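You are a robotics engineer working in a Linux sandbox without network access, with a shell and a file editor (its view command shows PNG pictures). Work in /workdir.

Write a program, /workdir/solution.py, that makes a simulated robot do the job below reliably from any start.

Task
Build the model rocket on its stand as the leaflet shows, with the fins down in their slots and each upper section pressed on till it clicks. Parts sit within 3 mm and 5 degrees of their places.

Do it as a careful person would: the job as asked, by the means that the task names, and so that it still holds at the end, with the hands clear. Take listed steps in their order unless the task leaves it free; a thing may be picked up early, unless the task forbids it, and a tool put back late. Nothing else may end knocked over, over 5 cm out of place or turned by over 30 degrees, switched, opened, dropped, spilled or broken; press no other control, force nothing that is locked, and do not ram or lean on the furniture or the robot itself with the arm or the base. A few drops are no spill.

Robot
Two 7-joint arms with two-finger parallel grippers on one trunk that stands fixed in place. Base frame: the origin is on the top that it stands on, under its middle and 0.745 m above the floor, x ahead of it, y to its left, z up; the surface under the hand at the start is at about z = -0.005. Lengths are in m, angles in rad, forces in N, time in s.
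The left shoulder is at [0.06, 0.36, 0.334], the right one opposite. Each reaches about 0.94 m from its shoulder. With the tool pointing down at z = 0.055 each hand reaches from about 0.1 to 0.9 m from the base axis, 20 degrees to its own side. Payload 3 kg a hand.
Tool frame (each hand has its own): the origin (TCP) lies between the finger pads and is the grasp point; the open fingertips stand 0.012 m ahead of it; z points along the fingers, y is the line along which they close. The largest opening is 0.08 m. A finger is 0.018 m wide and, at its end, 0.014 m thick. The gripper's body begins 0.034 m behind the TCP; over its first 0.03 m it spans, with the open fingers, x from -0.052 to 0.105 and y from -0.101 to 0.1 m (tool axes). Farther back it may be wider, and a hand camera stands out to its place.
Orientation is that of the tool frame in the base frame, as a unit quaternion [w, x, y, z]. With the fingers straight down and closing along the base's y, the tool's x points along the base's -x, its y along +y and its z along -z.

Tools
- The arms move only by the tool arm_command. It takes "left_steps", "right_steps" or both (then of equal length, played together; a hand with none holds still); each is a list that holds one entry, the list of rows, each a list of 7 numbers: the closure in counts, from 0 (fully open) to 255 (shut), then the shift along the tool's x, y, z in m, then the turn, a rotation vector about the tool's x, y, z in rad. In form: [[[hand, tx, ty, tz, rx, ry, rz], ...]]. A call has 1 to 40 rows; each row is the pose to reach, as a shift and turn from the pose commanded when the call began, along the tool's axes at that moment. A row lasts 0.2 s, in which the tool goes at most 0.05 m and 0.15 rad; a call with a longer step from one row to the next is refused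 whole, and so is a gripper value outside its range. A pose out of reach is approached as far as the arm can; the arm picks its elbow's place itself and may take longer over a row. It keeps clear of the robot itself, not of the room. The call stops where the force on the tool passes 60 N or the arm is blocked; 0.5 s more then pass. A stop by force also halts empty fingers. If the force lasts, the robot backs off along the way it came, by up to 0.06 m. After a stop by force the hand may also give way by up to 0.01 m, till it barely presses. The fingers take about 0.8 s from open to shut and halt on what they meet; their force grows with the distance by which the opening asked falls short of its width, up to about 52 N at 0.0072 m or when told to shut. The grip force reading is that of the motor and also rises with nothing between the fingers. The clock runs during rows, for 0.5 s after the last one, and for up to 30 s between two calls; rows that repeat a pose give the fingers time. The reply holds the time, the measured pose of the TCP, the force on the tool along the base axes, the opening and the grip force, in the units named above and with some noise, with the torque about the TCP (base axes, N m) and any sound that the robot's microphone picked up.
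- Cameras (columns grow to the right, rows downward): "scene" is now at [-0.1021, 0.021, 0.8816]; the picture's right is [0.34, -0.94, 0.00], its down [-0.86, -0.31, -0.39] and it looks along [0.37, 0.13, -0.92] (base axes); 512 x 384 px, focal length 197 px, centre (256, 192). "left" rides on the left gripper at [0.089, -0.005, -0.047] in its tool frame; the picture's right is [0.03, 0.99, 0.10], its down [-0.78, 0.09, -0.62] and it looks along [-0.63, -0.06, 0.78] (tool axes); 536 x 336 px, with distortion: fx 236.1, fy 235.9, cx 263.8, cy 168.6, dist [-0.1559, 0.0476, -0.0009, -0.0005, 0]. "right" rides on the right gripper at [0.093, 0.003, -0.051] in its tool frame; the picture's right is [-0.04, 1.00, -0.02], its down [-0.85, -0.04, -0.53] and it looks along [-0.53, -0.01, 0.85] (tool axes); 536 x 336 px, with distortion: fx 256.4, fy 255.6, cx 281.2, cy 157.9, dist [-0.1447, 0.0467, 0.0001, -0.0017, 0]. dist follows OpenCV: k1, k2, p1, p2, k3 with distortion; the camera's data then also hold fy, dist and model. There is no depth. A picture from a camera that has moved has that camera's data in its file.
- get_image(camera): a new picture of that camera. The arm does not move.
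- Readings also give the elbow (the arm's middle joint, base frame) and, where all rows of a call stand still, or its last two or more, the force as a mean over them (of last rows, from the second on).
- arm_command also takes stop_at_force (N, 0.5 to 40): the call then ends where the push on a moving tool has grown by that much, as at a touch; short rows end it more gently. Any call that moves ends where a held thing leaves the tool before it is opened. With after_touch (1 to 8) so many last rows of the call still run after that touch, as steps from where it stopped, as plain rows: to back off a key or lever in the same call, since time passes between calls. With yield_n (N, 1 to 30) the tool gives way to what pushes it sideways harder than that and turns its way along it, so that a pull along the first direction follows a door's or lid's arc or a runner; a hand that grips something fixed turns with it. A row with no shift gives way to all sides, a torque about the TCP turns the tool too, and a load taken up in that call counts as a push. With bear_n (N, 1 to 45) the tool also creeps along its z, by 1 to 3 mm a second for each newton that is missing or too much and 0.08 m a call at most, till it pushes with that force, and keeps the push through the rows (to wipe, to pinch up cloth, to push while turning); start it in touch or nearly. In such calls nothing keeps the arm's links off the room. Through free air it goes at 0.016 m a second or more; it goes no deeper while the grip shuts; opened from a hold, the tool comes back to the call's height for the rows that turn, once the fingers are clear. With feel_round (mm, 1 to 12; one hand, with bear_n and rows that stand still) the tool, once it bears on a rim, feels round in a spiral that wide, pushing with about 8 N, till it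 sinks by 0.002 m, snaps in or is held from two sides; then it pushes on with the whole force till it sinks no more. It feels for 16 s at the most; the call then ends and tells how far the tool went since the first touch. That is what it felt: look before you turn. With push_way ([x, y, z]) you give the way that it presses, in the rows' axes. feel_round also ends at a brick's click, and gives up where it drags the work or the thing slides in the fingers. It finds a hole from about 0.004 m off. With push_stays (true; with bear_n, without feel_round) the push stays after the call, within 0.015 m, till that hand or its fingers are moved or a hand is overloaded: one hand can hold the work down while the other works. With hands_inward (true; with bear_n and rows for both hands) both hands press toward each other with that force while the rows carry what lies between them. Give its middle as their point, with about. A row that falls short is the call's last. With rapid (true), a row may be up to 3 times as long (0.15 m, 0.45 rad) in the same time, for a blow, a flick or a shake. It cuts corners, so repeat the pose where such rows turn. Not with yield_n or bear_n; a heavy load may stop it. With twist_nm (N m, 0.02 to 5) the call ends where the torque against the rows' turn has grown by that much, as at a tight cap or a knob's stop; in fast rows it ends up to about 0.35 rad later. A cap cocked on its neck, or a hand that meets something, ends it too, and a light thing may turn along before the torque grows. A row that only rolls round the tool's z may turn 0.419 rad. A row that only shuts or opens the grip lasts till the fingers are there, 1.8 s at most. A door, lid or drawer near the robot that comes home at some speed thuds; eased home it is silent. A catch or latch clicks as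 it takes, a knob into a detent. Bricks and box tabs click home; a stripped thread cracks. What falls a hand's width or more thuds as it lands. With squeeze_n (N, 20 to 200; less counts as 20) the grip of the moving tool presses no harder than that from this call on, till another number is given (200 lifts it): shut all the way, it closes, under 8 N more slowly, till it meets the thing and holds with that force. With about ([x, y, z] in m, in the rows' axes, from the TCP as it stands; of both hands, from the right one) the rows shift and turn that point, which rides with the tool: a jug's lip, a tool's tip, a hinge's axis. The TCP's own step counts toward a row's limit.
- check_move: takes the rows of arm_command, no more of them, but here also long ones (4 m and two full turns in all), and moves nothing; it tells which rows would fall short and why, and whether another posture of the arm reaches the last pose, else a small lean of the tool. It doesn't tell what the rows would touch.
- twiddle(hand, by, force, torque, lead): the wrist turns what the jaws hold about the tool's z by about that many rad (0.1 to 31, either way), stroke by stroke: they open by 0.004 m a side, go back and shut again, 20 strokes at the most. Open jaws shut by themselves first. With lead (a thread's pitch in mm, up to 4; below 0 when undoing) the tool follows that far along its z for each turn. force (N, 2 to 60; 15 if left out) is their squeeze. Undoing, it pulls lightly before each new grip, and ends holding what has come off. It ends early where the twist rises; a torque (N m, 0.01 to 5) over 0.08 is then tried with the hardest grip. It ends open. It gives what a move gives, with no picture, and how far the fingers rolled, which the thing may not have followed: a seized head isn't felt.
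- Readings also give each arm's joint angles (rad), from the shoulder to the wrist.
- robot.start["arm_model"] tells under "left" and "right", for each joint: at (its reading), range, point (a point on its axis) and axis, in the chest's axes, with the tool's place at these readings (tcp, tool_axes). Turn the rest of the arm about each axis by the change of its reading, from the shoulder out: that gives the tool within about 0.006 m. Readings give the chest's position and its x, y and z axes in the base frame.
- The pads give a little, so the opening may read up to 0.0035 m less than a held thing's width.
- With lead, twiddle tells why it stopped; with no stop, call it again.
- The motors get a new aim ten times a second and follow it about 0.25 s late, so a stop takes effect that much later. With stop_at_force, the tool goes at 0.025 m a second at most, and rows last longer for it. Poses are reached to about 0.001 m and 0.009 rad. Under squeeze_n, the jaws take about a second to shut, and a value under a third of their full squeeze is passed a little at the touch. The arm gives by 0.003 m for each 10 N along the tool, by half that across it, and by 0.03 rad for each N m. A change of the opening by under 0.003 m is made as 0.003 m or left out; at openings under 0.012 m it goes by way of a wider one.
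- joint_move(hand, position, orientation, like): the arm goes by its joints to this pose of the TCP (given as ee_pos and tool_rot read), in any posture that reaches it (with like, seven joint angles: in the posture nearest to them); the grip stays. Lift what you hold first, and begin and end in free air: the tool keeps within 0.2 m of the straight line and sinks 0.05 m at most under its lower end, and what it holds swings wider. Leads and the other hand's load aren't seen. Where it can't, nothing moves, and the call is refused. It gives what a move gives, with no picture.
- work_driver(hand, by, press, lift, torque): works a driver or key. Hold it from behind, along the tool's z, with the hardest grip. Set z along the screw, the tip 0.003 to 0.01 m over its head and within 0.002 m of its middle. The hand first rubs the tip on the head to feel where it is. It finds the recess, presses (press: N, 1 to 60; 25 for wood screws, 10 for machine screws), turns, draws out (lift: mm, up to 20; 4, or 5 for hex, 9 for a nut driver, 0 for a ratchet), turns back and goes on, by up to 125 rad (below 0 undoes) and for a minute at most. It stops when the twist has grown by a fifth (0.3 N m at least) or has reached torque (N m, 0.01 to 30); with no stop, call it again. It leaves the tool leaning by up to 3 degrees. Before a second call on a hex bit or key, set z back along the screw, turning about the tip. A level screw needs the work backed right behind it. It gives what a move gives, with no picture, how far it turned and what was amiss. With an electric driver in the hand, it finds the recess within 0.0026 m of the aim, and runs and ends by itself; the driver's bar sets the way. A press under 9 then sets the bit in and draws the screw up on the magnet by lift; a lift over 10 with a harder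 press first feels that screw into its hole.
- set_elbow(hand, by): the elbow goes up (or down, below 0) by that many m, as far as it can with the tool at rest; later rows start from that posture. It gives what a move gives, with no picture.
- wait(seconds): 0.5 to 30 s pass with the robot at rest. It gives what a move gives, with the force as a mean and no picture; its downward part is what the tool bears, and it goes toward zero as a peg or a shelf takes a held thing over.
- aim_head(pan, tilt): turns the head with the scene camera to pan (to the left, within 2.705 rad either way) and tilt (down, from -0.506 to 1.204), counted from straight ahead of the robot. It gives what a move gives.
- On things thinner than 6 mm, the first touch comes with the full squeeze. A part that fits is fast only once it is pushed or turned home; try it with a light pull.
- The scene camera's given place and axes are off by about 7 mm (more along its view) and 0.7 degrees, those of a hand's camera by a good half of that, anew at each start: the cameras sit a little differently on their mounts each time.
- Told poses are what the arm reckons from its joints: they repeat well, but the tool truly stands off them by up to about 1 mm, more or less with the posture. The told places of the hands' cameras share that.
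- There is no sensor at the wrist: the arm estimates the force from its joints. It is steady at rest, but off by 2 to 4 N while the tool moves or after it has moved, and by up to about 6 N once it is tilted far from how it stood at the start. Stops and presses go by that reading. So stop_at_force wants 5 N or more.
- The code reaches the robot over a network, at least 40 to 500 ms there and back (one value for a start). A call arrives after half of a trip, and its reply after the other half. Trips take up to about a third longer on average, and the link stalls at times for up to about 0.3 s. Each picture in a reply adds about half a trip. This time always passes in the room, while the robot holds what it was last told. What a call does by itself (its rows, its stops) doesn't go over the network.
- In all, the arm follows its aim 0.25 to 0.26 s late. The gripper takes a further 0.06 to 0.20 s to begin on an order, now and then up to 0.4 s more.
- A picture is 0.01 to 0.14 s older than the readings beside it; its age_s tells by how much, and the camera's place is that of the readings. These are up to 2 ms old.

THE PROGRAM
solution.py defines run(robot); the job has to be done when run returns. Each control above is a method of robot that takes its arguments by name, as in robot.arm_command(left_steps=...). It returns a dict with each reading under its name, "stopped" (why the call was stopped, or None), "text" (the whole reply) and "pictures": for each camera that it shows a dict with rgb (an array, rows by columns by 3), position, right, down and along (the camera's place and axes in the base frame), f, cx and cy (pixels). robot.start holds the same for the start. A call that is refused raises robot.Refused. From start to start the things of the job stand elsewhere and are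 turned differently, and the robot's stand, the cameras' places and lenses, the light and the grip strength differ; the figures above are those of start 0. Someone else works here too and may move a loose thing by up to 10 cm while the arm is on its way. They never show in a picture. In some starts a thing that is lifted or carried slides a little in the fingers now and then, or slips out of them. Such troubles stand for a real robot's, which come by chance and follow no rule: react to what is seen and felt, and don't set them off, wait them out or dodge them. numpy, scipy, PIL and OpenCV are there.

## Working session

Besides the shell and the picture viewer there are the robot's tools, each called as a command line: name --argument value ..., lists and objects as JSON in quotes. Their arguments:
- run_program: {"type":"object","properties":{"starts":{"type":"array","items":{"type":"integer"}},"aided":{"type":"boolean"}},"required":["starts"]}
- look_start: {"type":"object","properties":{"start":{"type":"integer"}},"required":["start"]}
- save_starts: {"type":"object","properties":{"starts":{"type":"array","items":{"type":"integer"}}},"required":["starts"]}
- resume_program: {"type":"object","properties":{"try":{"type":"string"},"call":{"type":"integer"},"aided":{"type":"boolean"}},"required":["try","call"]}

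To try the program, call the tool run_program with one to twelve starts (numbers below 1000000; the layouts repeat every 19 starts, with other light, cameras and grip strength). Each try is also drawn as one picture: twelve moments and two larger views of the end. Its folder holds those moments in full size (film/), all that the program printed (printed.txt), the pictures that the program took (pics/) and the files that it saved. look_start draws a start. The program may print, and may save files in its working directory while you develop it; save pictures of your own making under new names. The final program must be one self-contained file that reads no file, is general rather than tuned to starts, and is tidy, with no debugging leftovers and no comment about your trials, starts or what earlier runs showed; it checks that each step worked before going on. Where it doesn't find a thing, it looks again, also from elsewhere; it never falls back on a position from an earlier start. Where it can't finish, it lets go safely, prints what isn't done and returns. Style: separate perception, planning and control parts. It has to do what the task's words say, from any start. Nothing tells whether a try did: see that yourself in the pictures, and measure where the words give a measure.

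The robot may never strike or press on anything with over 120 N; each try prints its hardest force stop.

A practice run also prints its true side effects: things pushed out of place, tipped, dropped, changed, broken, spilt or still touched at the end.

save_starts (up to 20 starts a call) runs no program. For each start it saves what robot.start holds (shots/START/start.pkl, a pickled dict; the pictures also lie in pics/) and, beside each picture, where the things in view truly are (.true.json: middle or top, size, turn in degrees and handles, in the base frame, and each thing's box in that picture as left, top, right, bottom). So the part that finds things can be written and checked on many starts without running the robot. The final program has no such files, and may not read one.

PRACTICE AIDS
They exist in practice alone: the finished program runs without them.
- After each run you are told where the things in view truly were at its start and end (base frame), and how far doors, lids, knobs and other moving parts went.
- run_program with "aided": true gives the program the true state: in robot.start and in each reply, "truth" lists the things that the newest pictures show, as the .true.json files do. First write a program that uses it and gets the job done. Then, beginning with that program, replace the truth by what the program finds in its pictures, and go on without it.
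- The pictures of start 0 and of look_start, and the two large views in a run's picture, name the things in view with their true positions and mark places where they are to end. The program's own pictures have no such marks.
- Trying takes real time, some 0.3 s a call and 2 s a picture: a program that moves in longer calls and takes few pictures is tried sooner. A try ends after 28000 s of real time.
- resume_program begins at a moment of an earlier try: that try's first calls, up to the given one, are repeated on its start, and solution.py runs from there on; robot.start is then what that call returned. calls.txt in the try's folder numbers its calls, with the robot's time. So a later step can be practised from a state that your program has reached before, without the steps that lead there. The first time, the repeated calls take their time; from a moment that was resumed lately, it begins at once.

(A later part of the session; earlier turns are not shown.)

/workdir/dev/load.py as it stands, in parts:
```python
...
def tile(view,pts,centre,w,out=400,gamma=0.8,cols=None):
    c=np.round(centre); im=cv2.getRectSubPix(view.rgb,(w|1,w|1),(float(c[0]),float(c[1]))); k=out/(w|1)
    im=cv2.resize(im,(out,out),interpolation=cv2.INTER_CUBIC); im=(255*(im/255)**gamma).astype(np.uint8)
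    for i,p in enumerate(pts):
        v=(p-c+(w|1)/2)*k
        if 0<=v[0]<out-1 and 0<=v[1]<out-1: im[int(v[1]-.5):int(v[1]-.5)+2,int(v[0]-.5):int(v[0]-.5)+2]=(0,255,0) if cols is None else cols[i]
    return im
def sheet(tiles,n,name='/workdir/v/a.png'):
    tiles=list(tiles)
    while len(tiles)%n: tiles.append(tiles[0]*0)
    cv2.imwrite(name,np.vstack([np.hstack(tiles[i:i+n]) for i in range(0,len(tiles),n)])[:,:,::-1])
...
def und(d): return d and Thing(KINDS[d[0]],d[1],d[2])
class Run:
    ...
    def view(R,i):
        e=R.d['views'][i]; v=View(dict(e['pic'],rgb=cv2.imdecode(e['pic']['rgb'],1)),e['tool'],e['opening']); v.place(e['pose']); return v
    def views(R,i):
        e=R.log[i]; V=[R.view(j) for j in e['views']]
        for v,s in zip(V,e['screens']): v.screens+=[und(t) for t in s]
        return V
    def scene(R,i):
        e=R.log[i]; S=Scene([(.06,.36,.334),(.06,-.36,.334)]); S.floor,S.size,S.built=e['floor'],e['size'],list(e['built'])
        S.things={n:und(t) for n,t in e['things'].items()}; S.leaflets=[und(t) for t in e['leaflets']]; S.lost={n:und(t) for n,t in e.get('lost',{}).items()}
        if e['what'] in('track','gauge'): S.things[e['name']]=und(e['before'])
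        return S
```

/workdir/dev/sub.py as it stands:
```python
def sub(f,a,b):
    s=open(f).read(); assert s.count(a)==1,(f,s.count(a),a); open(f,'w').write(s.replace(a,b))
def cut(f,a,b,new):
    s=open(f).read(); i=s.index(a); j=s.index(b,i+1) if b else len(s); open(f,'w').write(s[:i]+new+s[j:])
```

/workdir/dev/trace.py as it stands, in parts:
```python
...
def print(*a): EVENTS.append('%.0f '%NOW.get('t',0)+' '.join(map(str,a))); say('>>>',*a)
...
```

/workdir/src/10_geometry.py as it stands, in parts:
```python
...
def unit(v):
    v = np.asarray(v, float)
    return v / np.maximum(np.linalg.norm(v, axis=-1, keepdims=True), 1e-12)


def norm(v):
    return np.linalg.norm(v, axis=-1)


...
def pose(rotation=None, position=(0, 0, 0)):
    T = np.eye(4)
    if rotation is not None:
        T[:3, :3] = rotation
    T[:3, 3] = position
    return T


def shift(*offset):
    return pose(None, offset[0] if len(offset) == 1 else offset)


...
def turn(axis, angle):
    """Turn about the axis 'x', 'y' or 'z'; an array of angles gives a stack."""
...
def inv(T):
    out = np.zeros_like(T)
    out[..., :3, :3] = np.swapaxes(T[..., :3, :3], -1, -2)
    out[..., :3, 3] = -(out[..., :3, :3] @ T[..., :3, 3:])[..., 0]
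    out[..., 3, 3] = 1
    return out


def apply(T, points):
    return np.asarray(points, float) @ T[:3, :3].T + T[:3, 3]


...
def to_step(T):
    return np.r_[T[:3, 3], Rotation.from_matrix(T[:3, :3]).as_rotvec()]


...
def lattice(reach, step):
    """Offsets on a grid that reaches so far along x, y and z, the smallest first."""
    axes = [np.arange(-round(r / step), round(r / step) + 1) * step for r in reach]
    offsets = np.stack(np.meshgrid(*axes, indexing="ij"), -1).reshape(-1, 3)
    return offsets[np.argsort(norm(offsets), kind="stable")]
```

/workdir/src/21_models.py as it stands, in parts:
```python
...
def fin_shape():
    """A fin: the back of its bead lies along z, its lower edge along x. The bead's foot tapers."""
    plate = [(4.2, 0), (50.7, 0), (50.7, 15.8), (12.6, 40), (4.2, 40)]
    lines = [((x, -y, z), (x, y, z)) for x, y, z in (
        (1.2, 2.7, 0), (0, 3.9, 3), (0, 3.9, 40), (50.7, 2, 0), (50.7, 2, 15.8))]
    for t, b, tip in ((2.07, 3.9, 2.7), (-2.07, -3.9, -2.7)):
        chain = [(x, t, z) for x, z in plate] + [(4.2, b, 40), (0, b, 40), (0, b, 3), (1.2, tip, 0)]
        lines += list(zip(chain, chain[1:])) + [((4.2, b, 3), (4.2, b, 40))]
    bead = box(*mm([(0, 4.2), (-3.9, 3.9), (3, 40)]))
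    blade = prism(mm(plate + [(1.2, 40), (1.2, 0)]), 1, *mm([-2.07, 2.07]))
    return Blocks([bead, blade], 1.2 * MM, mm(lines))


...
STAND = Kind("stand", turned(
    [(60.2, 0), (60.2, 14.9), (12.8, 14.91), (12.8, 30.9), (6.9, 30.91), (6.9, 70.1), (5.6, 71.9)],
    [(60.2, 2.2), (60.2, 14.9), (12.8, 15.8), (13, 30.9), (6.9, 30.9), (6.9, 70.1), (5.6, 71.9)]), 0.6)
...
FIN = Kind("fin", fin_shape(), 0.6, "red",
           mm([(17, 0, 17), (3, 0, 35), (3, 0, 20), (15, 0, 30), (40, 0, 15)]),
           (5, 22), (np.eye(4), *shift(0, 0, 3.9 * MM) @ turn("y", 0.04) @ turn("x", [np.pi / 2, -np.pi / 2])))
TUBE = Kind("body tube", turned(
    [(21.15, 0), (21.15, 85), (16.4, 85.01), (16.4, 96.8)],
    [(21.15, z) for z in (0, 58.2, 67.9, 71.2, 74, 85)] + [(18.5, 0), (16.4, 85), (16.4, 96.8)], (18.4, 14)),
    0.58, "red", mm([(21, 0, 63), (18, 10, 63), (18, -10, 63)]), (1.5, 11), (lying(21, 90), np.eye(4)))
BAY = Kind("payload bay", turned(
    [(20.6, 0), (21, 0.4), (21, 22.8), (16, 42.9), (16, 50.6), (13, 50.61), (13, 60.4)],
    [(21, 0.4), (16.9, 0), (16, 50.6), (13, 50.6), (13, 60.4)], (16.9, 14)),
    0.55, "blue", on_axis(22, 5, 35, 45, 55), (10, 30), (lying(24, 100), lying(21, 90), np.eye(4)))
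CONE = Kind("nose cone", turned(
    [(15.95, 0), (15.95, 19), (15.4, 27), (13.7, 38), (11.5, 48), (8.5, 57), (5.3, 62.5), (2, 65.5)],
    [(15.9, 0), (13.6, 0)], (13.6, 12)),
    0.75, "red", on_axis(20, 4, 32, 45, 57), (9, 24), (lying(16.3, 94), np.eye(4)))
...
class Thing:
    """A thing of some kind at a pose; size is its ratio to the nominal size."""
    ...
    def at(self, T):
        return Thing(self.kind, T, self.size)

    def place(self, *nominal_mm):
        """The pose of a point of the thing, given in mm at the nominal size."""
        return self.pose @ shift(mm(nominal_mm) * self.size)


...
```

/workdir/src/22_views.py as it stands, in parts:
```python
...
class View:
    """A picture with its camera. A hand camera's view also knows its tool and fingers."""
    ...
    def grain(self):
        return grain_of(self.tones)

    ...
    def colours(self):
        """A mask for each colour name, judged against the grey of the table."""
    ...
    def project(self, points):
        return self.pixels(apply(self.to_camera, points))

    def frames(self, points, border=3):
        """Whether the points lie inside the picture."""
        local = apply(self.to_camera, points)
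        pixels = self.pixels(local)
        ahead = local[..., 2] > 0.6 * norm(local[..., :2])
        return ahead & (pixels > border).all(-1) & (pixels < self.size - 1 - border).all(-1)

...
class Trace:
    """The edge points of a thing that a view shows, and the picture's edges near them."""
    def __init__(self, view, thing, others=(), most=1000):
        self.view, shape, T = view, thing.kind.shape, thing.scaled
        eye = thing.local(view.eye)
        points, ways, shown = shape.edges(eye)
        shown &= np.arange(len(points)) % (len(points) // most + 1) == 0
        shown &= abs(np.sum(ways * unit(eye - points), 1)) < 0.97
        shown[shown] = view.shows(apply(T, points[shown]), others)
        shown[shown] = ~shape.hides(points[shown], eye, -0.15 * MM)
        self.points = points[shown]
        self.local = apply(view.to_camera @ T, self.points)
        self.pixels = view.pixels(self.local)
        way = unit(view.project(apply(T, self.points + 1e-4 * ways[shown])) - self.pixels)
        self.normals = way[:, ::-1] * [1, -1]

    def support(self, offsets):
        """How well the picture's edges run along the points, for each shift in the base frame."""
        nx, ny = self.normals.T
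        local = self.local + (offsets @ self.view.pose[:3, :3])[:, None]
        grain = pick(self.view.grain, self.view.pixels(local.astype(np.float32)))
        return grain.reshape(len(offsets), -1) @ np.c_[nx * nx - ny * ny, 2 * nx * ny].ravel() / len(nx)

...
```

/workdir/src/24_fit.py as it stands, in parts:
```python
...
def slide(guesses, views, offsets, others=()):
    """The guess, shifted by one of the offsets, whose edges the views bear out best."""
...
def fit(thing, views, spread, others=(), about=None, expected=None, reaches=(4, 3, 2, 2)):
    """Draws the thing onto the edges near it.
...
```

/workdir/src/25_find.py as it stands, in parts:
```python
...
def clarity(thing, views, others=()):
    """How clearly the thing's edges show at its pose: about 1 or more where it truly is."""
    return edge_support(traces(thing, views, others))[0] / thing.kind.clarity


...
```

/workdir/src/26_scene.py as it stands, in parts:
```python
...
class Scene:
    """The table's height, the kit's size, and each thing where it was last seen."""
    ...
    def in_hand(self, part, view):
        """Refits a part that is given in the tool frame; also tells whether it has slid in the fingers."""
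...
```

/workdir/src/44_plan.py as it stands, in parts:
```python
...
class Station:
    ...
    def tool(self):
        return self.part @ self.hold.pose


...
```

View /workdir/v/a.png

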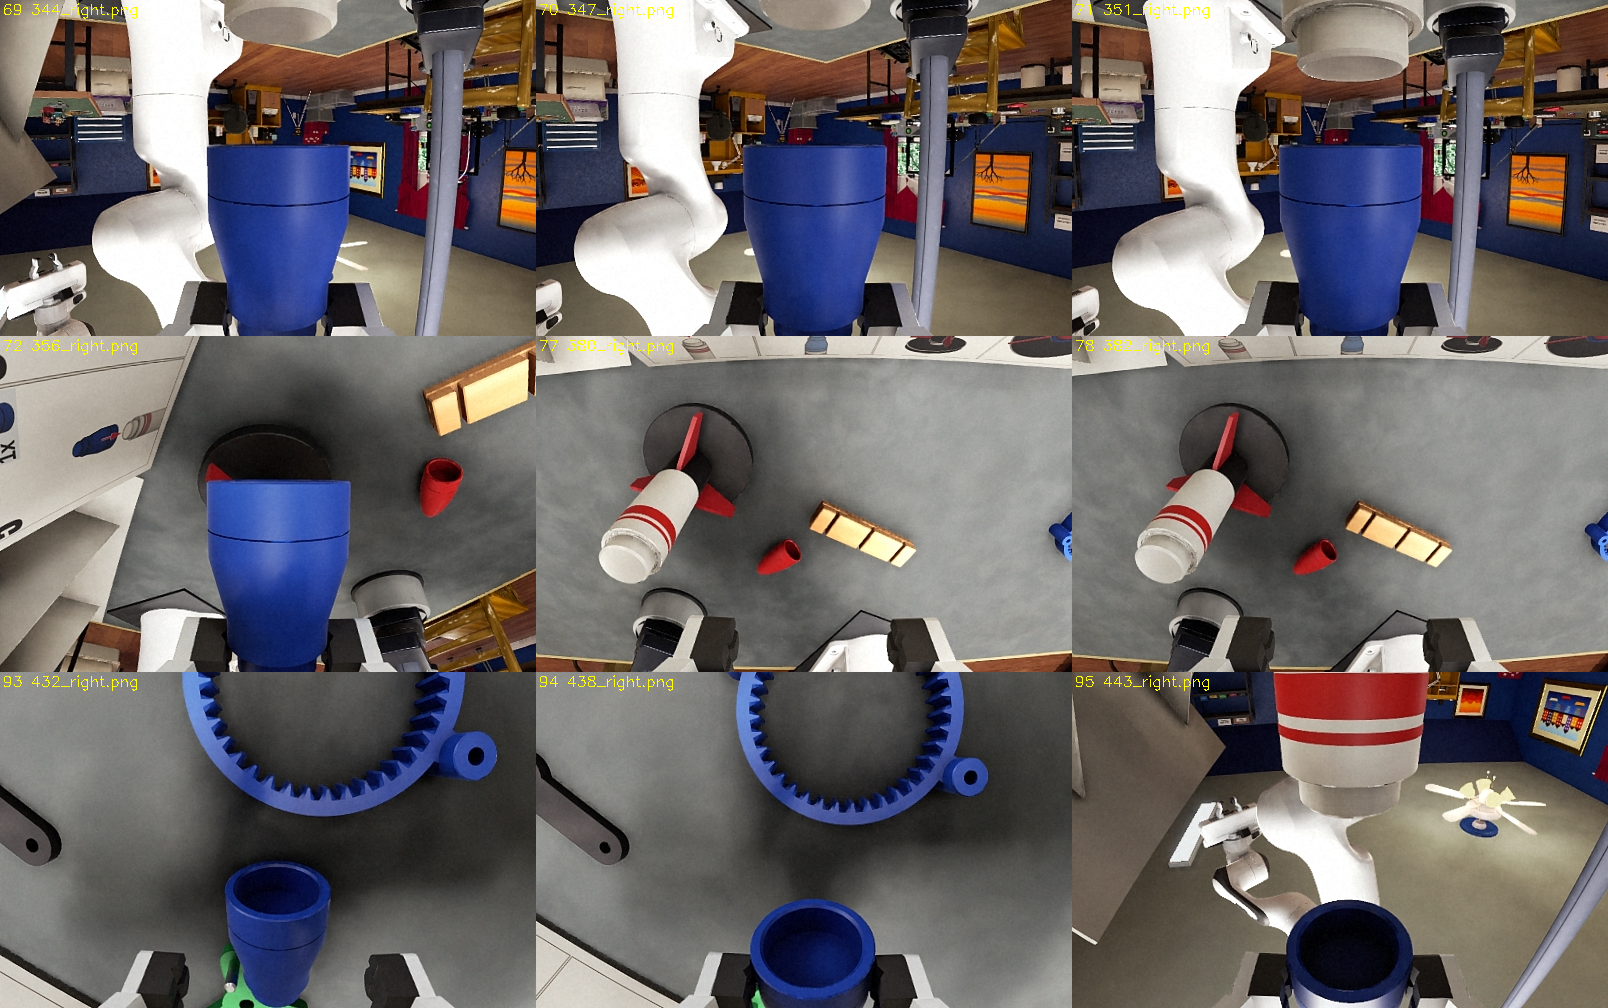

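```bash
cd /workdir; export OMP_NUM_THREADS=1; cat > /tmp/n.py <<'E'
exec(open('/workdir/dev/load.py').read())
import json
F=sorted(glob.glob('/workdir/runs/017_start6/pics/*.png'))[3:]
T=[]
s=0.9738; st=Thing(STAND,shift(.2845,.05,-.0027),s); tube=Thing(TUBE,st.place(0,0,77.8),s)
for i in (53,71,77,95,96,97,98,99):
    p=json.load(open(F[i][:-3]+'json')); p['rgb']=cv2.imread(F[i])[:,:,::-1]; v=View(p); im=v.rgb.copy()
    for t in (st,tube):
        for q in Trace(v,t).pixels: cv2.circle(im,tuple(int(a) for a in q),1,(0,255,0),-1)
    T.append(cv2.resize(im,(402,252)))
sheet(T,4)
E
python /tmp/n.py; cat src/42_space.py dev/x0.py dev/build.sh
```

```text
# ======================================================================================
# PLANNING: free space and ways through it
# ======================================================================================

def beads(first, last, radius, count):
    """Balls (x, y, z, radius) in a row."""
    return np.c_[np.linspace(first, last, count), np.full(count, radius)]


LINK_BALLS = [np.vstack(rows) for rows in (
    (beads((0, -.075, 0), (0, -.03, 0), .058, 2), beads((0, -.03, -.06), (0, 0, -.17), .058, 3)),
    (beads((0, 0, .03), (0, 0, .075), .058, 2), beads((0, -.06, .03), (0, -.17, 0), .058, 3)),
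    (beads((0, 0, -.1), (.02, .02, -.05), .057, 2), beads((.083, .02, 0), (.083, .06, 0), .054, 2)),
    (beads((0, 0, .02), (0, 0, .06), .054, 2), beads((-.06, .05, .02), (-.083, .1, 0), .057, 2)),
    (beads((0, 0, -.22), (0, .04, -.17), .055, 2), beads((0, .07, -.13), (0, .09, -.06), .035, 3),
     beads((0, .05, 0), (0, .08, 0), .05, 2)),
    ((0, 0, 0, .052), beads((.088, .035, 0), (.088, -.01, 0), .05, 2)),
    ((0, 0, .075, .047), (.03, .03, .082, .03), (.052, .052, .085, .026)))]
LINK_OF_BALL = np.concatenate([np.full(len(b), i) for i, b in enumerate(LINK_BALLS)])
HAND_BALLS = np.vstack(
    [beads((x, -.093, -.044), (x, .093, -.044), .011, 16) for x in (-.009, .009)]
    + [beads((0, -.082, z), (0, .082, z), .025, 7) for z in (-.06, -.082)]
    + [beads((-.045, y, -.057), (-.045, y, -.074), .013, 2) for y in (-.007, .007)]
    + [beads((.035, 0, -.092), (.07, 0, -.077), .012, 3), (.097, 0, -.063, .025)])


def link_balls(kin):
    """The links of that arm, each in its own frame: the left arm mirrors the right."""
    flips = ([1, kin.mirror, 1, 1], [1, 1, kin.mirror, 1])
    return [balls * flips[i % 2] for i, balls in enumerate(LINK_BALLS)]


def hand_balls(opening):
    """The gripper with its camera and fingers, in the tool frame."""
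    finger = np.vstack(
        [beads((x, .007, .0055), (x, .007, -.002), .0068, 2) for x in (-.003, .003)]
        + [beads((x, .002, .0105), (x, .012, .0105), .002, 2) for x in (-.0075, .0075)]
        + [beads((0, .013, -.011), (0, .018, -.028), .0105, 3)])
    finger[:, 1] += opening / 2
    return np.vstack([HAND_BALLS, finger, finger * [1, -1, 1, 1]])


def carry(T, balls):
    """Middles of the balls for each of the stacked poses."""
    return balls[:, :3] @ np.swapaxes(T[..., :3, :3], -1, -2) + T[..., None, :3, 3]


class Solid:
    """A prism with rounded upright edges: a box, a cylinder or something between."""

    def __init__(self, T, half, radius=0.0, margin=0.0):
        self.to_local, self.middle = inv(T), T[:3, 3]
        self.half, self.radius, self.margin = np.array(half, float), radius, margin
        self.extent = abs(T[:3, :3]) @ (self.half + [radius, radius, 0]) + margin

    def distance(self, points):
        p = abs(apply(self.to_local, points)) - self.half
        side = norm(np.maximum(p[:, :2], 0)) + np.minimum(p[:, :2].max(1), 0) - self.radius
        outside = np.hypot(np.maximum(side, 0), np.maximum(p[:, 2], 0))
        return outside + np.minimum(np.maximum(side, p[:, 2]), 0) - self.margin


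class Hull:
    """The convex hull of some points. Off its edges it seems a little nearer than it is."""

    def __init__(self, T, points, margin):
        self.to_local, low, high = inv(T), points.min(0), points.max(0)
        self.planes = np.vstack([np.unique(ConvexHull(points).equations.round(9), axis=0),
                                 np.c_[np.eye(3), -high], np.c_[-np.eye(3), low]]) - [0, 0, 0, margin]
        self.middle, self.extent = apply(T, (low + high) / 2), abs(T[:3, :3]) @ (high - low) / 2 + margin

    def distance(self, points):
        return (apply(self.to_local, points) @ self.planes[:, :3].T + self.planes[:, 3]).max(1)


@functools.lru_cache(maxsize=200)
def solids_of(thing):
    """The room that a thing takes, with a margin for what is not known of it."""
    shape = thing.kind.shape
    if isinstance(shape, Blocks):
        margin = {FIN: 0.0, HOLDER: 0.0, LEAFLET: 0.008}.get(thing.kind, 0.004)
        return [Hull(thing.pose, np.vstack(faces) * thing.size, margin) for faces in shape.prisms]
    steps = [(shape.radius, 0.0)]
    for radius, height in shape.side[:-1]:
        if radius < steps[-1][0] - 2.5 * MM:
            steps.append((radius, height))
    steps = np.array(steps + [(0, shape.height)]) * thing.size
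    return [Solid(thing.pose @ shift(0, 0, (z + top) / 2), (0, 0, (top - z) / 2), radius)
            for (radius, z), (_, top) in zip(steps, steps[1:])]


def load_balls(part):
    """Three balls that hold a part."""
    corners = part.kind.shape.corners
    sides = np.ptp(corners, axis=0) * part.size
    step = part.pose[:3, sides.argmax()] * sides.max() / 3
    return beads(part.middle - step, part.middle + step, np.hypot(np.median(sides) / 2, sides.max() / 6), 3)


def trunk_solids(shoulders):
    """The camera mast and the feet of the arms, with the room that the robot keeps from them."""
    solids = [Solid(shift(0, 0, .025), (0, 0, .025), .052, .002),
              Solid(shift(-.04, 0, .075), (.105, .027, .025)),
              Solid(frame((-.16, 0, .75), (1, 0, 0), (-.085, 0, .475)), (.005, 0, .42), .02),
              Solid(shift(-.13, 0, .92), (.06, .08, .06), 0, .02)]
    for x, y, _ in shoulders:
        solids += [Solid(shift(x - .045, y, .02), (.06, .035, .02), .05, .026),
                   Solid(shift(x - .02, y, .07), (.02, 0, .075), .06, .031),
                   Solid(shift(x - .03, y, -.004), (.13, .097, .005))]
    return solids


class Space:
    """Clearances of one arm, with the given balls for its hand and load, from all that stands still.

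    The yard is the part of the table where the kit lies; elsewhere the hand keeps high."""

    RANGE = 0.04        # larger clearances are all the same
    LINK_ROOM = 0.015   # the links need that much more than the hand: the elbow may stray
    CRUISE = 0.34       # a height of the tool above all that stands on the table

    def __init__(self, kin, solids, other_arm, floor, yard, hand):
        self.kin, self.solids, self.other_arm = kin, solids, other_arm
        self.floor, self.yard, self.hand = floor, yard, hand
        self.links = link_balls(kin)
        self.link_radii = np.concatenate(self.links)[:, 3]

    def ball_clearance(self, middles, radii, table=True):
        points = middles.reshape(-1, 3)
        gap = points[:, 2] - (self.floor if table else -np.inf)
        if len(points):
            reach = radii.max() + self.RANGE
            x, y, z = np.ascontiguousarray(points.T)
            low, high = points.min(0), points.max(0)

            def within(a, b):
                if (a > high).any() or (b < low).any():
                    return []
                return np.flatnonzero((z < b[2]) & (z > a[2]) & (x > a[0]) & (x < b[0])
                                      & (y > a[1]) & (y < b[1]))

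            for solid in self.solids:
                near = within(solid.middle - solid.extent - reach, solid.middle + solid.extent + reach)
                if len(near):
                    gap[near] = np.minimum(gap[near], solid.distance(points[near]))
            for balls in self.other_arm:
                near = within((balls[:, :3] - balls[:, 3:]).min(0) - reach,
                              (balls[:, :3] + balls[:, 3:]).max(0) + reach)
                if len(near):
                    apart = cdist(points[near], balls[:, :3]) - balls[:, 3]
                    gap[near] = np.minimum(gap[near], apart.min(1))
        return (gap.reshape(middles.shape[:-1]) - radii).min(-1, initial=self.RANGE)

    def hand_clearance(self, tools, table=True):
        return self.ball_clearance(carry(tools, self.hand), self.hand[:, 3], table)

    def table_clearance(self, tools):
        return (carry(tools, self.hand)[..., 2] - self.hand[:, 3]).min(-1) - self.floor

    def headroom(self, tools):
        """How far the tool is above its lowest height, which rises outside the yard."""
        tcp = tools[..., :3, 3]
        outside = norm(tcp[..., :2] - np.clip(tcp[..., :2], *self.yard))
        return tcp[..., 2] - np.minimum(2 * (outside - 0.1), self.CRUISE)

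    def link_clearance(self, q, frames=None):
        frames = self.kin.frames(q) if frames is None else frames
        middles = np.concatenate([carry(frames[:, i], b) for i, b in enumerate(self.links)], 1)
        free, upper = LINK_OF_BALL >= 2, LINK_OF_BALL < 2
        wrist = np.arange(len(free)) >= np.flatnonzero(LINK_OF_BALL == 4)[3]
        gap = self.ball_clearance(middles[:, free], self.link_radii[free] + self.LINK_ROOM)
        big = self.hand[self.hand[:, 3] > 0.012]
        outer = np.concatenate([middles[:, wrist], carry(frames[:, 7], big), frames[:, 7:, :3, 3]], 1)
        radii = np.r_[self.link_radii[wrist], big[:, 3], 0.05]
        apart = norm(outer[:, :, None] - middles[:, None, upper])
        own = (apart - radii[:, None] - self.link_radii[upper]).min((1, 2), initial=1)
        return np.minimum(gap, own - 0.032)

    def clearance(self, q):
        frames = self.kin.frames(q)
        tools = frames[:, 7]
        return np.min([self.link_clearance(q, frames), self.hand_clearance(tools), self.headroom(tools)], 0)


def arm_obstacle(kin, q):
    """The resting arm as groups of balls, with the room that the robot keeps around it."""
    frames = kin.frames(q)
    fingers = beads((0, -.045, -.01), (0, .045, -.01), .025, 3)
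    groups = link_balls(kin) + [np.vstack([HAND_BALLS[HAND_BALLS[:, 3] > 0.012], fingers])]
    placed = [np.c_[carry(T, balls), balls[:, 3] + 0.02] for T, balls in zip(frames, groups)]
    return [np.vstack(placed[:2]), np.vstack(placed[2:5]), np.vstack(placed[5:])]


class Router:
    """Finds a way in joint space: straight if possible, else by two random trees."""

    ROOM = 0.025

    def __init__(self, space, start, goal, seed):
        self.space, self.ends = space, np.array([start, goal])
        self.end_room = space.clearance(self.ends) - 0.003
        self.random = np.random.default_rng(seed)

    def free_part(self, a, b):
        """The share of the straight move from a to b that is free."""
        count = int(norm(b - a) / 0.05) + 1
        q = np.linspace(a, b, count + 1)[1:]
        need = (self.end_room + 0.04 * norm(q[:, None] - self.ends)).min(1)
        blocked = np.flatnonzero(self.space.clearance(q) < np.minimum(need, self.ROOM))
        return blocked[0] / count if len(blocked) else 1.0

    def grow(self, tree, target, limit):
        nodes, parents = tree
        nearest = int(norm(np.array(nodes) - target).argmin())
        share = min(1.0, limit / max(norm(target - nodes[nearest]), 1e-9))
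        step = (target - nodes[nearest]) * share
        part = self.free_part(nodes[nearest], nodes[nearest] + step)
        if part > 0:
            nodes.append(nodes[nearest] + step * (1 if part == 1 else 0.8 * part))
            parents.append(nearest)
        return part

    def find(self, tries=400):
        if self.free_part(*self.ends) == 1:
            return list(self.ends)
        kin = self.space.kin
        trees = [([q], [-1]) for q in self.ends]
        for attempt in range(tries):
            middle = self.ends[0] + (self.ends[1] - self.ends[0]) * self.random.random()
            target = middle + self.random.normal(size=7) * min(1.2, 0.3 + attempt / 100)
            target = np.clip(target, kin.low + 0.15, kin.high - 0.15)
            first, second = trees[attempt % 2], trees[1 - attempt % 2]
            if self.grow(first, target, 1.2) > 0 and self.grow(second, first[0][-1], 99) == 1:
                halves = []
                for nodes, parents in trees:
                    chain = [len(nodes) - 1]
                    while parents[chain[-1]] >= 0:
                        chain.append(parents[chain[-1]])
                    halves.append([nodes[i] for i in chain])
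                return self.shorten(halves[0][::-1] + halves[1][1:])
        return None

    def shorten(self, way):
        for _ in range(3):
            i = 1
            while i < len(way) - 1:
                before, after = way[i - 1], way[i + 1]
                if self.free_part(before, after) == 1:
                    del way[i]
                    continue
                drawn_in = 0.7 * way[i] + 0.15 * (before + after)
                if self.free_part(before, drawn_in) == 1 and self.free_part(drawn_in, after) == 1:
                    way[i] = drawn_in
                i += 1
        return way


def hops(kin, a, b, longest):
    """Splits a joint move so that the robot has no reason to take another way than the straight."""
    track = kin.tool(np.linspace(a, b, 21))[:, :3, 3]
    stray = cdist(track, np.linspace(track[0], track[-1], 21)).min(1).max()
    sag = min(track[0, 2], track[-1, 2]) - track[:, 2].min()
    if stray < 0.13 and sag < 0.025 and abs(b - a).max() < longest:
        return [b]
    return hops(kin, a, (a + b) / 2, longest) + hops(kin, (a + b) / 2, b, longest)


import pickle,time
np.set_printoptions(precision=3,suppress=True,linewidth=200)
def rp(r,s):
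    q=r[s+'_tool_rot']; return pose(Rotation.from_quat(q[1:]+q[:1]).as_matrix(),r[s+'_ee_pos'])
def jm(robot,K,s,q):
    T=K.tool(q); qq=Rotation.from_matrix(T[:3,:3]).as_quat()
    try:
        return robot.joint_move(hand=s,position=T[:3,3].tolist(),orientation=np.roll(qq,1).tolist(),like=K.to_reading(q).tolist())
    except robot.Refused as e:
        print('refused',e); return None
def extra(r): return [l for l in r['text'].split('\n') if not l.startswith(('left_','right_','chest','head','time','left joints','right joints'))]
#!/bin/bash
# usage: dev/build.sh extra files...
cd /workdir
{ cat src/*.py; if [ $# -gt 0 ]; then cat dev/x0.py; echo; sed -n '/^def tile/,/imwrite/p' dev/load.py; cat "$@"; fi; } > solution.py
python3 -c "exec(open('/workdir/solution.py').read())"
```

View /workdir/v/a.png

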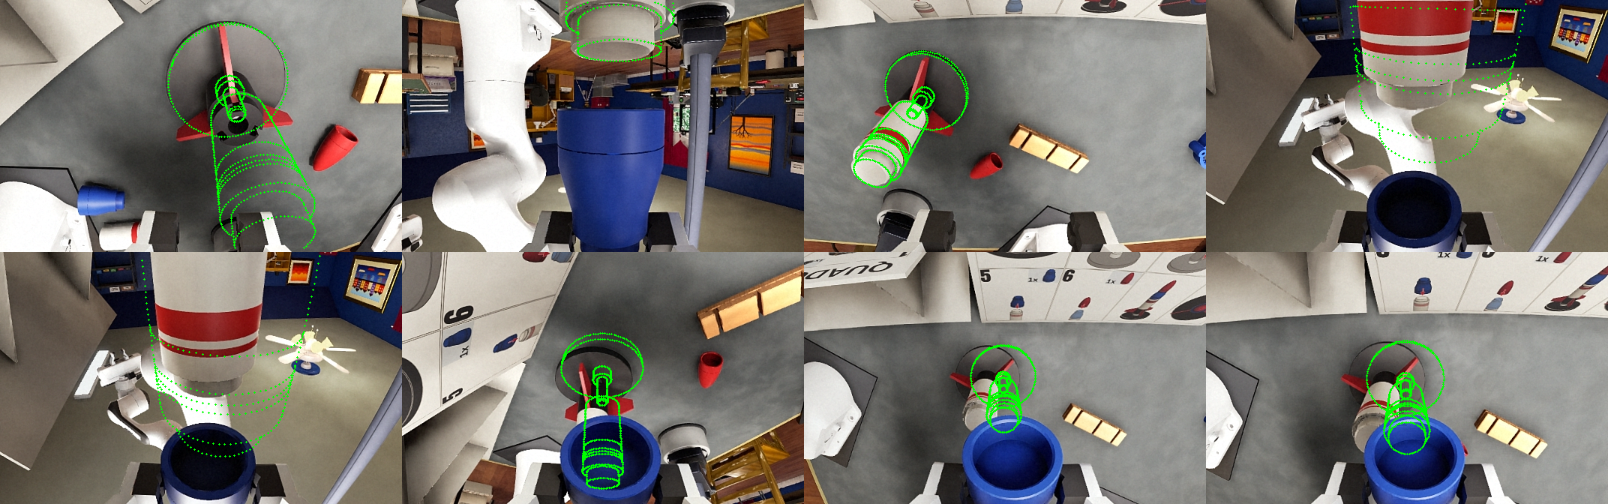

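```bash
cd /workdir; export OMP_NUM_THREADS=1; cat > /tmp/n.py <<'E'
exec(open('/workdir/dev/load.py').read())
import json
F=sorted(glob.glob('/workdir/runs/017_start6/pics/*.png'))[3:]
s=0.9738; st=Thing(STAND,shift(.2845,.05,-.0027),s); tube=Thing(TUBE,st.place(0,0,77.8),s)
for i in list(range(76,102)):
    p=json.load(open(F[i][:-3]+'json')); p['rgb']=cv2.imread(F[i])[:,:,::-1]; v=View(p)
    if v.frames(tube.middle) or i in(95,96):
        g=slide([tube],[v],lattice([.04,.04,0],.002)); print(i,F[i][-13:],v.eye,((g.middle-tube.middle)*1000).round(),'%.2f'%clarity(g,[v]))
    else: print(i,F[i][-13:],v.eye)
E
python /tmp/n.py
```

```text
76 371_right.png [0.362 0.012 0.189]
77 380_right.png [0.448 0.019 0.292] [2. 2. 0.] 1.25
78 382_right.png [0.448 0.019 0.292] [2. 2. 0.] 1.24
79 384_right.png [0.448 0.019 0.292] [2. 2. 0.] 1.26
80 387_right.png [ 0.505 -0.191  0.239] [2. 2. 0.] 0.33
81 390_right.png [ 0.296 -0.18   0.329] [ 2. -2.  0.] 1.48
82 /396_left.png [0.503 0.116 0.584] [-2. -4.  0.] 1.23
83 /399_left.png [0.297 0.036 0.484] [-4. -2.  0.] 1.32
84 /402_left.png [0.297 0.036 0.484] [-4. -2.  0.] 1.31
85 /404_left.png [0.297 0.036 0.484] [-4. -2.  0.] 1.31
86 /407_left.png [0.424 0.35  0.584] [ 2. -6.  0.] 1.18
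87 /410_left.png [0.363 0.596 0.554] [  0. -12.   0.] 0.94
88 414_right.png [ 0.357 -0.603  0.549]
89 417_right.png [ 0.416 -0.351  0.579]
90 420_right.png [ 0.303 -0.044  0.479] [ 2. -2.  0.] 1.36
91 423_right.png [ 0.497 -0.123  0.579] [-4.  0.  0.] 1.38
92 429_right.png [ 0.498 -0.439  0.163]
93 432_right.png [ 0.493 -0.446  0.124]
94 438_right.png [ 0.487 -0.454  0.151]
95 443_right.png [0.328 0.008 0.127] [-16.  26.   0.] 1.20
96 447_right.png [0.327 0.009 0.11 ] [-16.  26.   0.] 1.14
97 453_right.png [ 0.48  -0.059  0.237] [ 38. -32.   0.] 0.20
98 457_right.png [0.389 0.114 0.391] [-14.  26.   0.] 1.10
99 460_right.png [0.375 0.106 0.329] [-16.  26.   0.] 0.85
100 463_right.png [ 0.496 -0.069  0.239] [ 40. -32.   0.] 0.16
101 466_right.png [ 0.287 -0.13   0.293] [-16. -14.   0.] 0.25
```

```bash
cd /workdir; export OMP_NUM_THREADS=1; grep -h SLID runs/017_start2/printed.txt runs/016_start0/printed.txt runs/017_start4/printed.txt runs/016_start3/printed.txt| cut -c1-120; cat > /tmp/n.py <<'E'
exec(open('/workdir/dev/load.py').read())
T=[]
for name,I in (('017_start1',(21,22,38,43,44,59,65,67)),('017_start2',None)):
    R=Run(name)
    if I is None: I=sum([[j,i] for i,e in enumerate(R.log) if e['what']=='in_hand' and norm((e['after'][1]-e['before'][1])[:3,3])>.002 for j in [max([k for k in range(i) if R.log[k]['what']=='in_hand'],default=i)]],[])[:8]
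    for i in I:
        v=R.views(i)[0]; e=R.log[i]; a,b=und(e['after']),und(e['before'])
        pa,pb=(Trace(v,t.at(v.tool@t.pose)).pixels for t in (a,b)); c=v.project(apply(v.tool,[0.012,0,0.012]))
        im=tile(v,np.vstack([pb,pa]),(c[0],255),160,400,.8,[(0,255,255)]*len(pb)+[(0,255,0)]*len(pa))[:,100:300].copy(); cv2.putText(im,str(i),(2,14),0,.5,(255,255,0),1); T.append(im)
sheet(T,8)
E
python /tmp/n.py
```

```text
 244.8 in_hand 26 fin SLID [5.7, -0.1, 7.3] [0.0, 11.4, -0.0] clar 1.46 w 0.0038
 267.5 in_hand 31 fin SLID [-0.7, 0.1, 2.8] [-0.0, 2.3, -0.0] clar 1.39 w 0.0038
 474.7 in_hand 51 fin SLID [6.8, -0.0, -6.7] [0.0, 11.5, -0.0] clar 1.22 w 0.0038
 618.0 in_hand 60 fin SLID [1.5, -0.1, -3.2] [0.0, 0.1, -0.0] clar 1.47 w 0.0038
 776.9 in_hand 81 payload bay SLID [0.4, -0.0, 0.1] [0.0, 3.5, 0.0] clar 1.09 w 0.0393
 784.6 in_hand 83 payload bay SLID [-2.7, 0.0, -0.9] [-0.0, -11.6, 0.0] clar 1.15 w 0.0393
 520.4 in_hand 76 payload bay SLID [-4.0, -0.1, 1.5] [0.0, 6.2, 0.0] clar 1.36 w 0.0389
```

View /workdir/v/a.png

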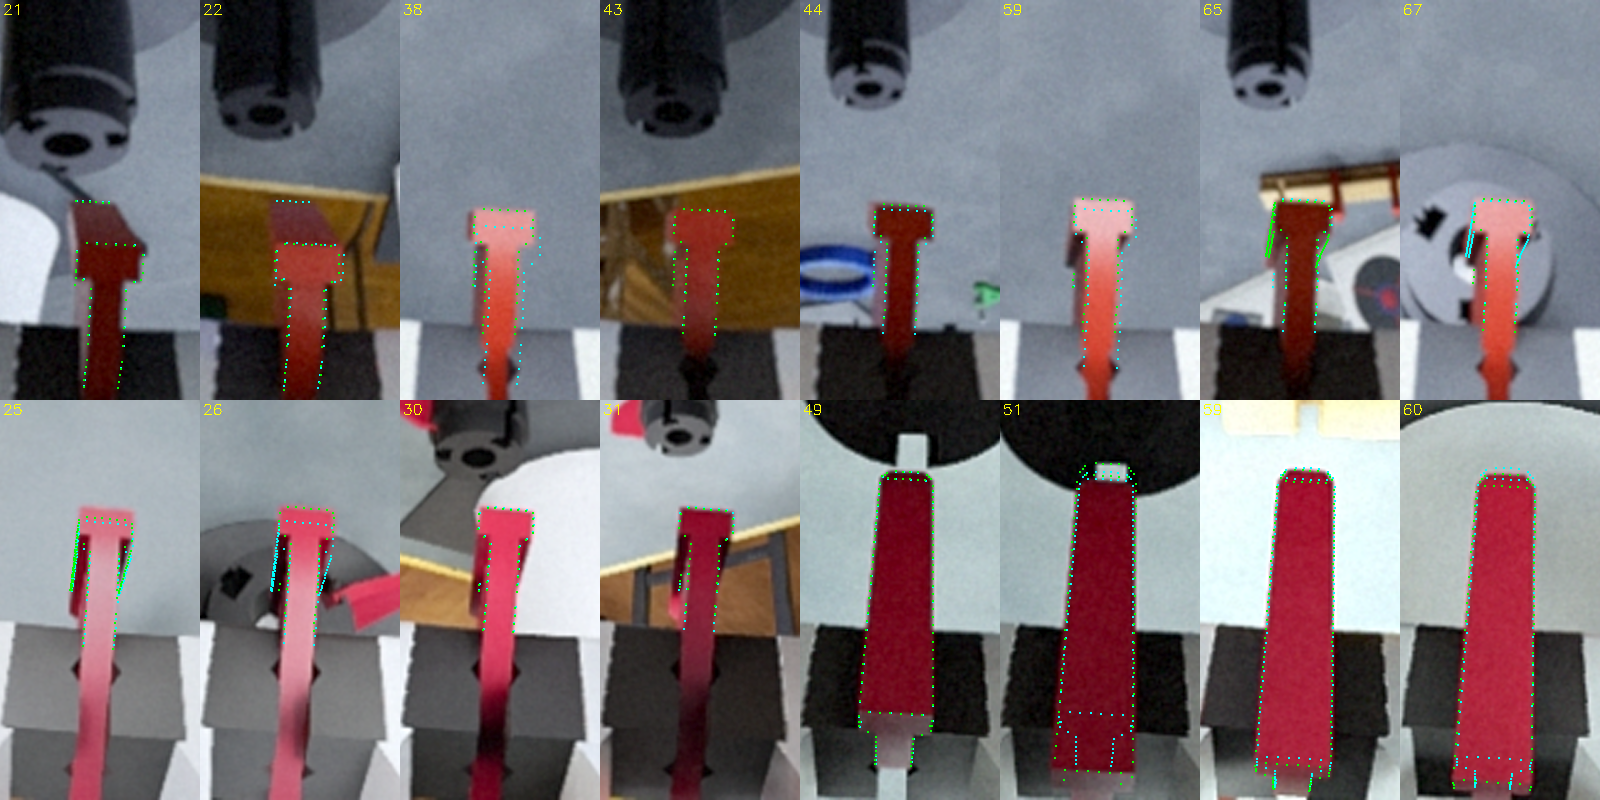

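```bash
cd /workdir; export OMP_NUM_THREADS=1 OPENBLAS_NUM_THREADS=1; cp -r src old/src_0104_1630; ls runs/*/log.pkl; cat > dev/th.py <<'E'
# benchmark of Scene.in_hand: false slides and recovery of made-up slides
exec(open('/workdir/dev/load.py').read())
if len(sys.argv)>3: exec(open(sys.argv[3]).read())
kinds=sys.argv[1].split(','); N=int(sys.argv[2])
cases=[]
for f in sorted(glob.glob('/workdir/runs/01[6-9]*/log.pkl')+glob.glob('/workdir/runs/02*/log.pkl')):
    R=Run(f.split('/')[-2]); bad=False; ref=None
    for i,e in enumerate(R.log):
        if e['what']!='in_hand': continue
        first=R.log[i-1]['what']=='track' and R.log[i-2]['what']=='track' and R.log[i-1]['name']==R.log[i-2]['name']
        if first: bad=(R.name,i) in(('017_start2',25),('017_start2',24),('017_start2',23)); n=0
        d=to_step(e['after'][1]@inv(e['before'][1])); big=norm(d[:3])>.002 or abs(d[4])>.03
        false=(R.name,i) in(('017_start1',22),('017_start1',130),('017_start2',60))
        if big and not false: bad=True
        n+=1
        if not bad and e['name'] in kinds and (n<5 or n%4==0 or false): cases.append((R,i,'before' if false else 'after'))
        bad|=big
rng=np.random.default_rng(0); print(len(cases),'cases'); cases=[c for k,c in enumerate(cases) if k%max(1,len(cases)//N)==0 or c[2]=='before']
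E=[]; t0=time.time(); fp=0; T=[]
for R,i,w in cases:
    S=R.scene(i); v=R.views(i)[0]; ref=und(R.log[i][w]); eye=inv(v.tool)@v.pose
    lean=np.degrees(np.arctan2(-inv(ref.pose)[0,2],-inv(ref.pose)[2,2]))
    a,slid=S.in_hand(und(R.log[i]['before']),v)
    def err(a):
        d=(a.pose-ref.pose)[:3,3]; ray=unit(ref.pose[:3,3]-eye[:3,3]); return np.array([norm(d-ray*(d@ray))*1e3,d@ray*1e3,np.degrees(to_step(a.pose@inv(ref.pose))[4])])
    if slid and (abs(err(a))>[.5,1.5,1.5]).any(): fp+=1; print('FALSE',R.name,i,ref.kind.name,round(lean),err(a))
    for k in range(2):
        P=shift(rng.normal()*.0035,0,rng.normal()*.0035)@turn('y',rng.normal()*.12); b=ref.at(P@ref.pose)
        a,slid=S.in_hand(b,v); e=err(a); E.append(np.r_[e,lean])
        if (abs(e)>[1,3,3.5]).any():
            print('miss',R.name,i,ref.kind.name,round(lean),slid,err(b).round(1),e.round(1))
            pa=Trace(v,a.at(v.tool@a.pose)).pixels; T.append(tile(v,pa,(v.project(apply(v.tool,[0.012,0,0.012]))[0],235),200,300))
E=np.array(E); print('false',fp,'of',len(cases),'%.2fs'%((time.time()-t0)/3/len(cases)))
for m in (E[:,3]<33,E[:,3]>=33):
    if m.any(): print(m.sum(),'median',np.median(abs(E[m,:3]),0),'90%',np.percentile(abs(E[m,:3]),90,axis=0),'bad',(abs(E[m,:3])>[1,3,3.5]).any(1).sum())
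if T: sheet(T[:18],6)
E
(python dev/th.py fin 40 > /tmp/a.txt &  python dev/th.py "fin can,body tube,payload bay,nose cone" 30 > /tmp/b.txt; wait); grep -v miss /tmp/a.txt; cat /tmp/b.txt
```

```text
runs/004_start16/log.pkl
runs/006_start0/log.pkl
runs/008_start18/log.pkl
runs/008_start37/log.pkl
runs/008_start56/log.pkl
runs/016_start0/log.pkl
runs/016_start3/log.pkl
runs/017_start1/log.pkl
runs/017_start2/log.pkl
runs/017_start4/log.pkl
78 cases
FALSE 017_start1 22 fin 38 [ 11.5     3.792 -15.314]
FALSE 017_start1 130 fin 58 [ 2.397  4.132 -4.264]
FALSE 017_start2 60 fin -12 [ 0.834 -3.471  0.146]
false 3 of 78 0.11s
104 median [0.098 0.3   0.223] 90% [0.801 1.863 1.213] bad 13
52 median [3.372 1.022 4.759] 90% [ 8.11   3.834 11.281] bad 42
57 cases
miss 016_start3 84 body tube -64 True [ 3.4  3.5 -0.1] [ 5.8 -0.3 -0.1]
miss 016_start3 84 body tube -64 True [ 4.9 -4.6  7.9] [ 5.8 -0.3 -0.2]
miss 017_start1 11 fin can 33 True [ 4.7  8.3 -2. ] [ 15.7   2.6 -14.4]
miss 017_start2 7 fin can 40 True [  5.9  -0.6 -10.1] [ 14.4   0.6 -14.7]
miss 017_start2 7 fin can 40 True [ 4.3 -6.6 -1.6] [ 14.5   0.6 -14.8]
miss 017_start2 9 fin can 40 True [ 0.6 -2.5  4.2] [ 14.5   0.7 -14.8]
miss 017_start2 80 payload bay -64 True [  6.8  -5.6 -13.9] [ 1.1 -1.1  4.4]
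miss 017_start2 91 nose cone -82 True [  4.5   3.7 -12.2] [0.3 4.6 4. ]
miss 017_start2 93 nose cone -82 True [ 0.9 -5.5  5.9] [ 0.3 -1.4 -5.8]
miss 017_start2 93 nose cone -82 True [3.7 4.8 1.4] [ 1.  14.6  8.6]
miss 017_start4 77 nose cone -82 True [6.5 2.8 1.6] [ 1.   5.1 -1.4]
false 0 of 57 0.16s
100 median [0.035 0.06  0.086] 90% [0.507 1.55  1.18 ] bad 7
14 median [0.18  0.602 0.079] 90% [14.523  2.686 14.723] bad 4
```

```bash
cd /workdir; export OMP_NUM_THREADS=1 OPENBLAS_NUM_THREADS=1; python - <<'E'
exec(open('dev/sub.py').read())
sub('src/21_models.py','''        (1.2, 2.7, 0), (0, 3.9, 3), (0, 3.9, 40), (50.7, 2, 0), (50.7, 2, 15.8))]''','''        (1.2, 2.7, 0), (0, 3.9, 40), (50.7, 2, 0), (50.7, 2, 15.8))]''')
sub('src/21_models.py','''[((4.2, b, 3), (4.2, b, 40))]''','''[((4.2, b, 3), (4.2, b, 40)), ((4.2, b, 3), (4.2, t, 1))]''')
sub('src/22_views.py','''        shown &= abs(np.sum(ways * unit(eye - points), 1)) < 0.97
''','''        shown &= abs(np.sum(ways * unit(eye - points), 1)) < np.resize([0.995, 0.95, 0.97, 0.9], len(points))
''')
sub('src/22_views.py','''        self.normals = way[:, ::-1] * [1, -1]
''','''        self.normals = way[:, ::-1] * [1, -1]
        self.stress = np.ones(len(way))
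''')
sub('src/22_views.py','''        return grain.reshape(len(offsets), -1) @ np.c_[nx * nx - ny * ny, 2 * nx * ny].ravel() / len(nx)''','''        wanted = np.c_[nx * nx - ny * ny, 2 * nx * ny] * self.stress[:, None]
        return grain.reshape(len(offsets), -1) @ wanted.ravel() / max(self.stress.sum(), 1)''')
E
cat > /tmp/ih.py <<'E'
PAR=dict(base=.2,cross=.5,sil=1.,prior=.012,thr=.08,K=4); PAR.update(eval(os.environ.get('PAR','{}')))
def filled(thing,view):
    if thing.kind not in (FIN,BAY,CONE): return 0.
    shape=thing.kind.shape; mask=np.zeros(view.rgb.shape[:2],np.uint8)
    for corners in ([np.vstack(f) for f in shape.prisms] if thing.kind is FIN else [shape.corners[i:i+48] for i in range(0,len(shape.corners)-24,24)]):
        cv2.fillConvexPoly(mask,cv2.convexHull((view.project(apply(thing.scaled,corners))*8).astype(np.int32)),1,shift=3)
    return (view.colours[thing.kind.colour][mask>0]-.5).sum(),mask.sum()
def in_hand(self,part,view):
    tool,others=view.tool,self.others(); start=part.at(tool@part.pose)
    t=Trace(view,start,others); across=t.normals[:,1]**2; wc,ws=PAR['cross']/max(across.sum(),4),(1-PAR['cross'])/max((1-across).sum(),4)
    area=(filled(start,view) or (0,1))[1]
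    def edges(th,offsets):
        t=Trace(view,th,others); a=t.normals[:,1]**2; t.stress=(a*wc+(1-a)*ws)*100
        step=to_step(inv(tool)@th.pose@inv(part.pose)); d=norm(offsets@tool[:3,:3]+step[:3])
        return (t.support(offsets)-PAR['base'])*min(t.stress.sum()/100,1.2)-PAR['prior']*((d/.005)**2+(step[4]/.14)**2)
    def merit(th):
        f=filled(th,view)
        return edges(th,np.zeros((1,3)))[0]+(PAR['sil']*f[0]/area if f else 0)
    near=fit(start,[view],[0.0007,0.0002,0.0007,0.003,0.01,0.003,0],others,tool)
    offsets=lattice([0.014,0,0.014],0.001)@tool[:3,:3].T
    G=[part.at(T) for T in tool@turn('y',np.arange(-10,11)*.04)@part.pose]
    G=[g.at(shift(offsets[edges(g,offsets).argmax()])@g.pose) for g in G]
    G=sorted(G,key=merit)[-PAR['K']:]
    far=max((fit(g,[view],[0.004,0.0002,0.004,0.003,0.1,0.003,0],others,tool,start.pose,(3,2,2)) for g in G),key=merit)
    slid=merit(far)>merit(near)+PAR['thr']
    return part.at(inv(tool)@(far if slid else near).pose),slid
Scene.in_hand=in_hand
E
(python dev/th.py fin 40 /tmp/ih.py > /tmp/a.txt &  python dev/th.py "fin can,body tube,payload bay,nose cone" 30 /tmp/ih.py > /tmp/b.txt; wait); grep -v miss /tmp/a.txt; cat /tmp/b.txt
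```

```text
78 cases
FALSE 017_start1 82 fin 48 [ 1.062 -0.159  1.449]
FALSE 017_start1 83 fin 48 [ 1.078 -0.299  1.481]
FALSE 017_start1 84 fin 48 [ 1.038 -0.389  1.402]
FALSE 017_start1 86 fin 48 [0.899 2.393 1.202]
FALSE 017_start1 91 fin 48 [ 1.045 -0.111  1.405]
FALSE 017_start1 97 fin 48 [ 1.092 -0.181  1.481]
FALSE 017_start1 157 fin 28 [0.283 2.151 1.611]
FALSE 017_start2 60 fin -12 [ 0.852 -3.566 -0.23 ]
false 8 of 78 0.21s
104 median [0.103 0.286 0.243] 90% [0.28  1.176 0.887] bad 4
52 median [0.584 0.924 0.99 ] 90% [2.727 3.106 4.173] bad 24
57 cases
miss 016_start0 86 nose cone -82 True [3.1 2.4 3. ] [ 0.1  3.2 -2.1]
miss 016_start3 84 body tube -64 True [ 3.4  3.5 -0.1] [ 5.8 -0.3 -0. ]
miss 017_start1 11 fin can 33 True [ 4.7  8.3 -2. ] [0.3 3.2 0.1]
miss 017_start2 79 payload bay -64 False [ 0.5 -2.9  3.9] [ 1.1 -2.7  4. ]
miss 017_start2 93 nose cone -82 True [ 0.9 -5.5  5.9] [ 0.  -1.3 -4. ]
miss 017_start2 93 nose cone -82 True [3.7 4.8 1.4] [ 0.1 -1.1 -4.3]
false 0 of 57 0.48s
100 median [0.056 0.055 0.13 ] 90% [0.403 1.612 1.585] bad 5
14 median [0.039 0.032 0.03 ] 90% [0.198 2.088 0.07 ] bad 1
```

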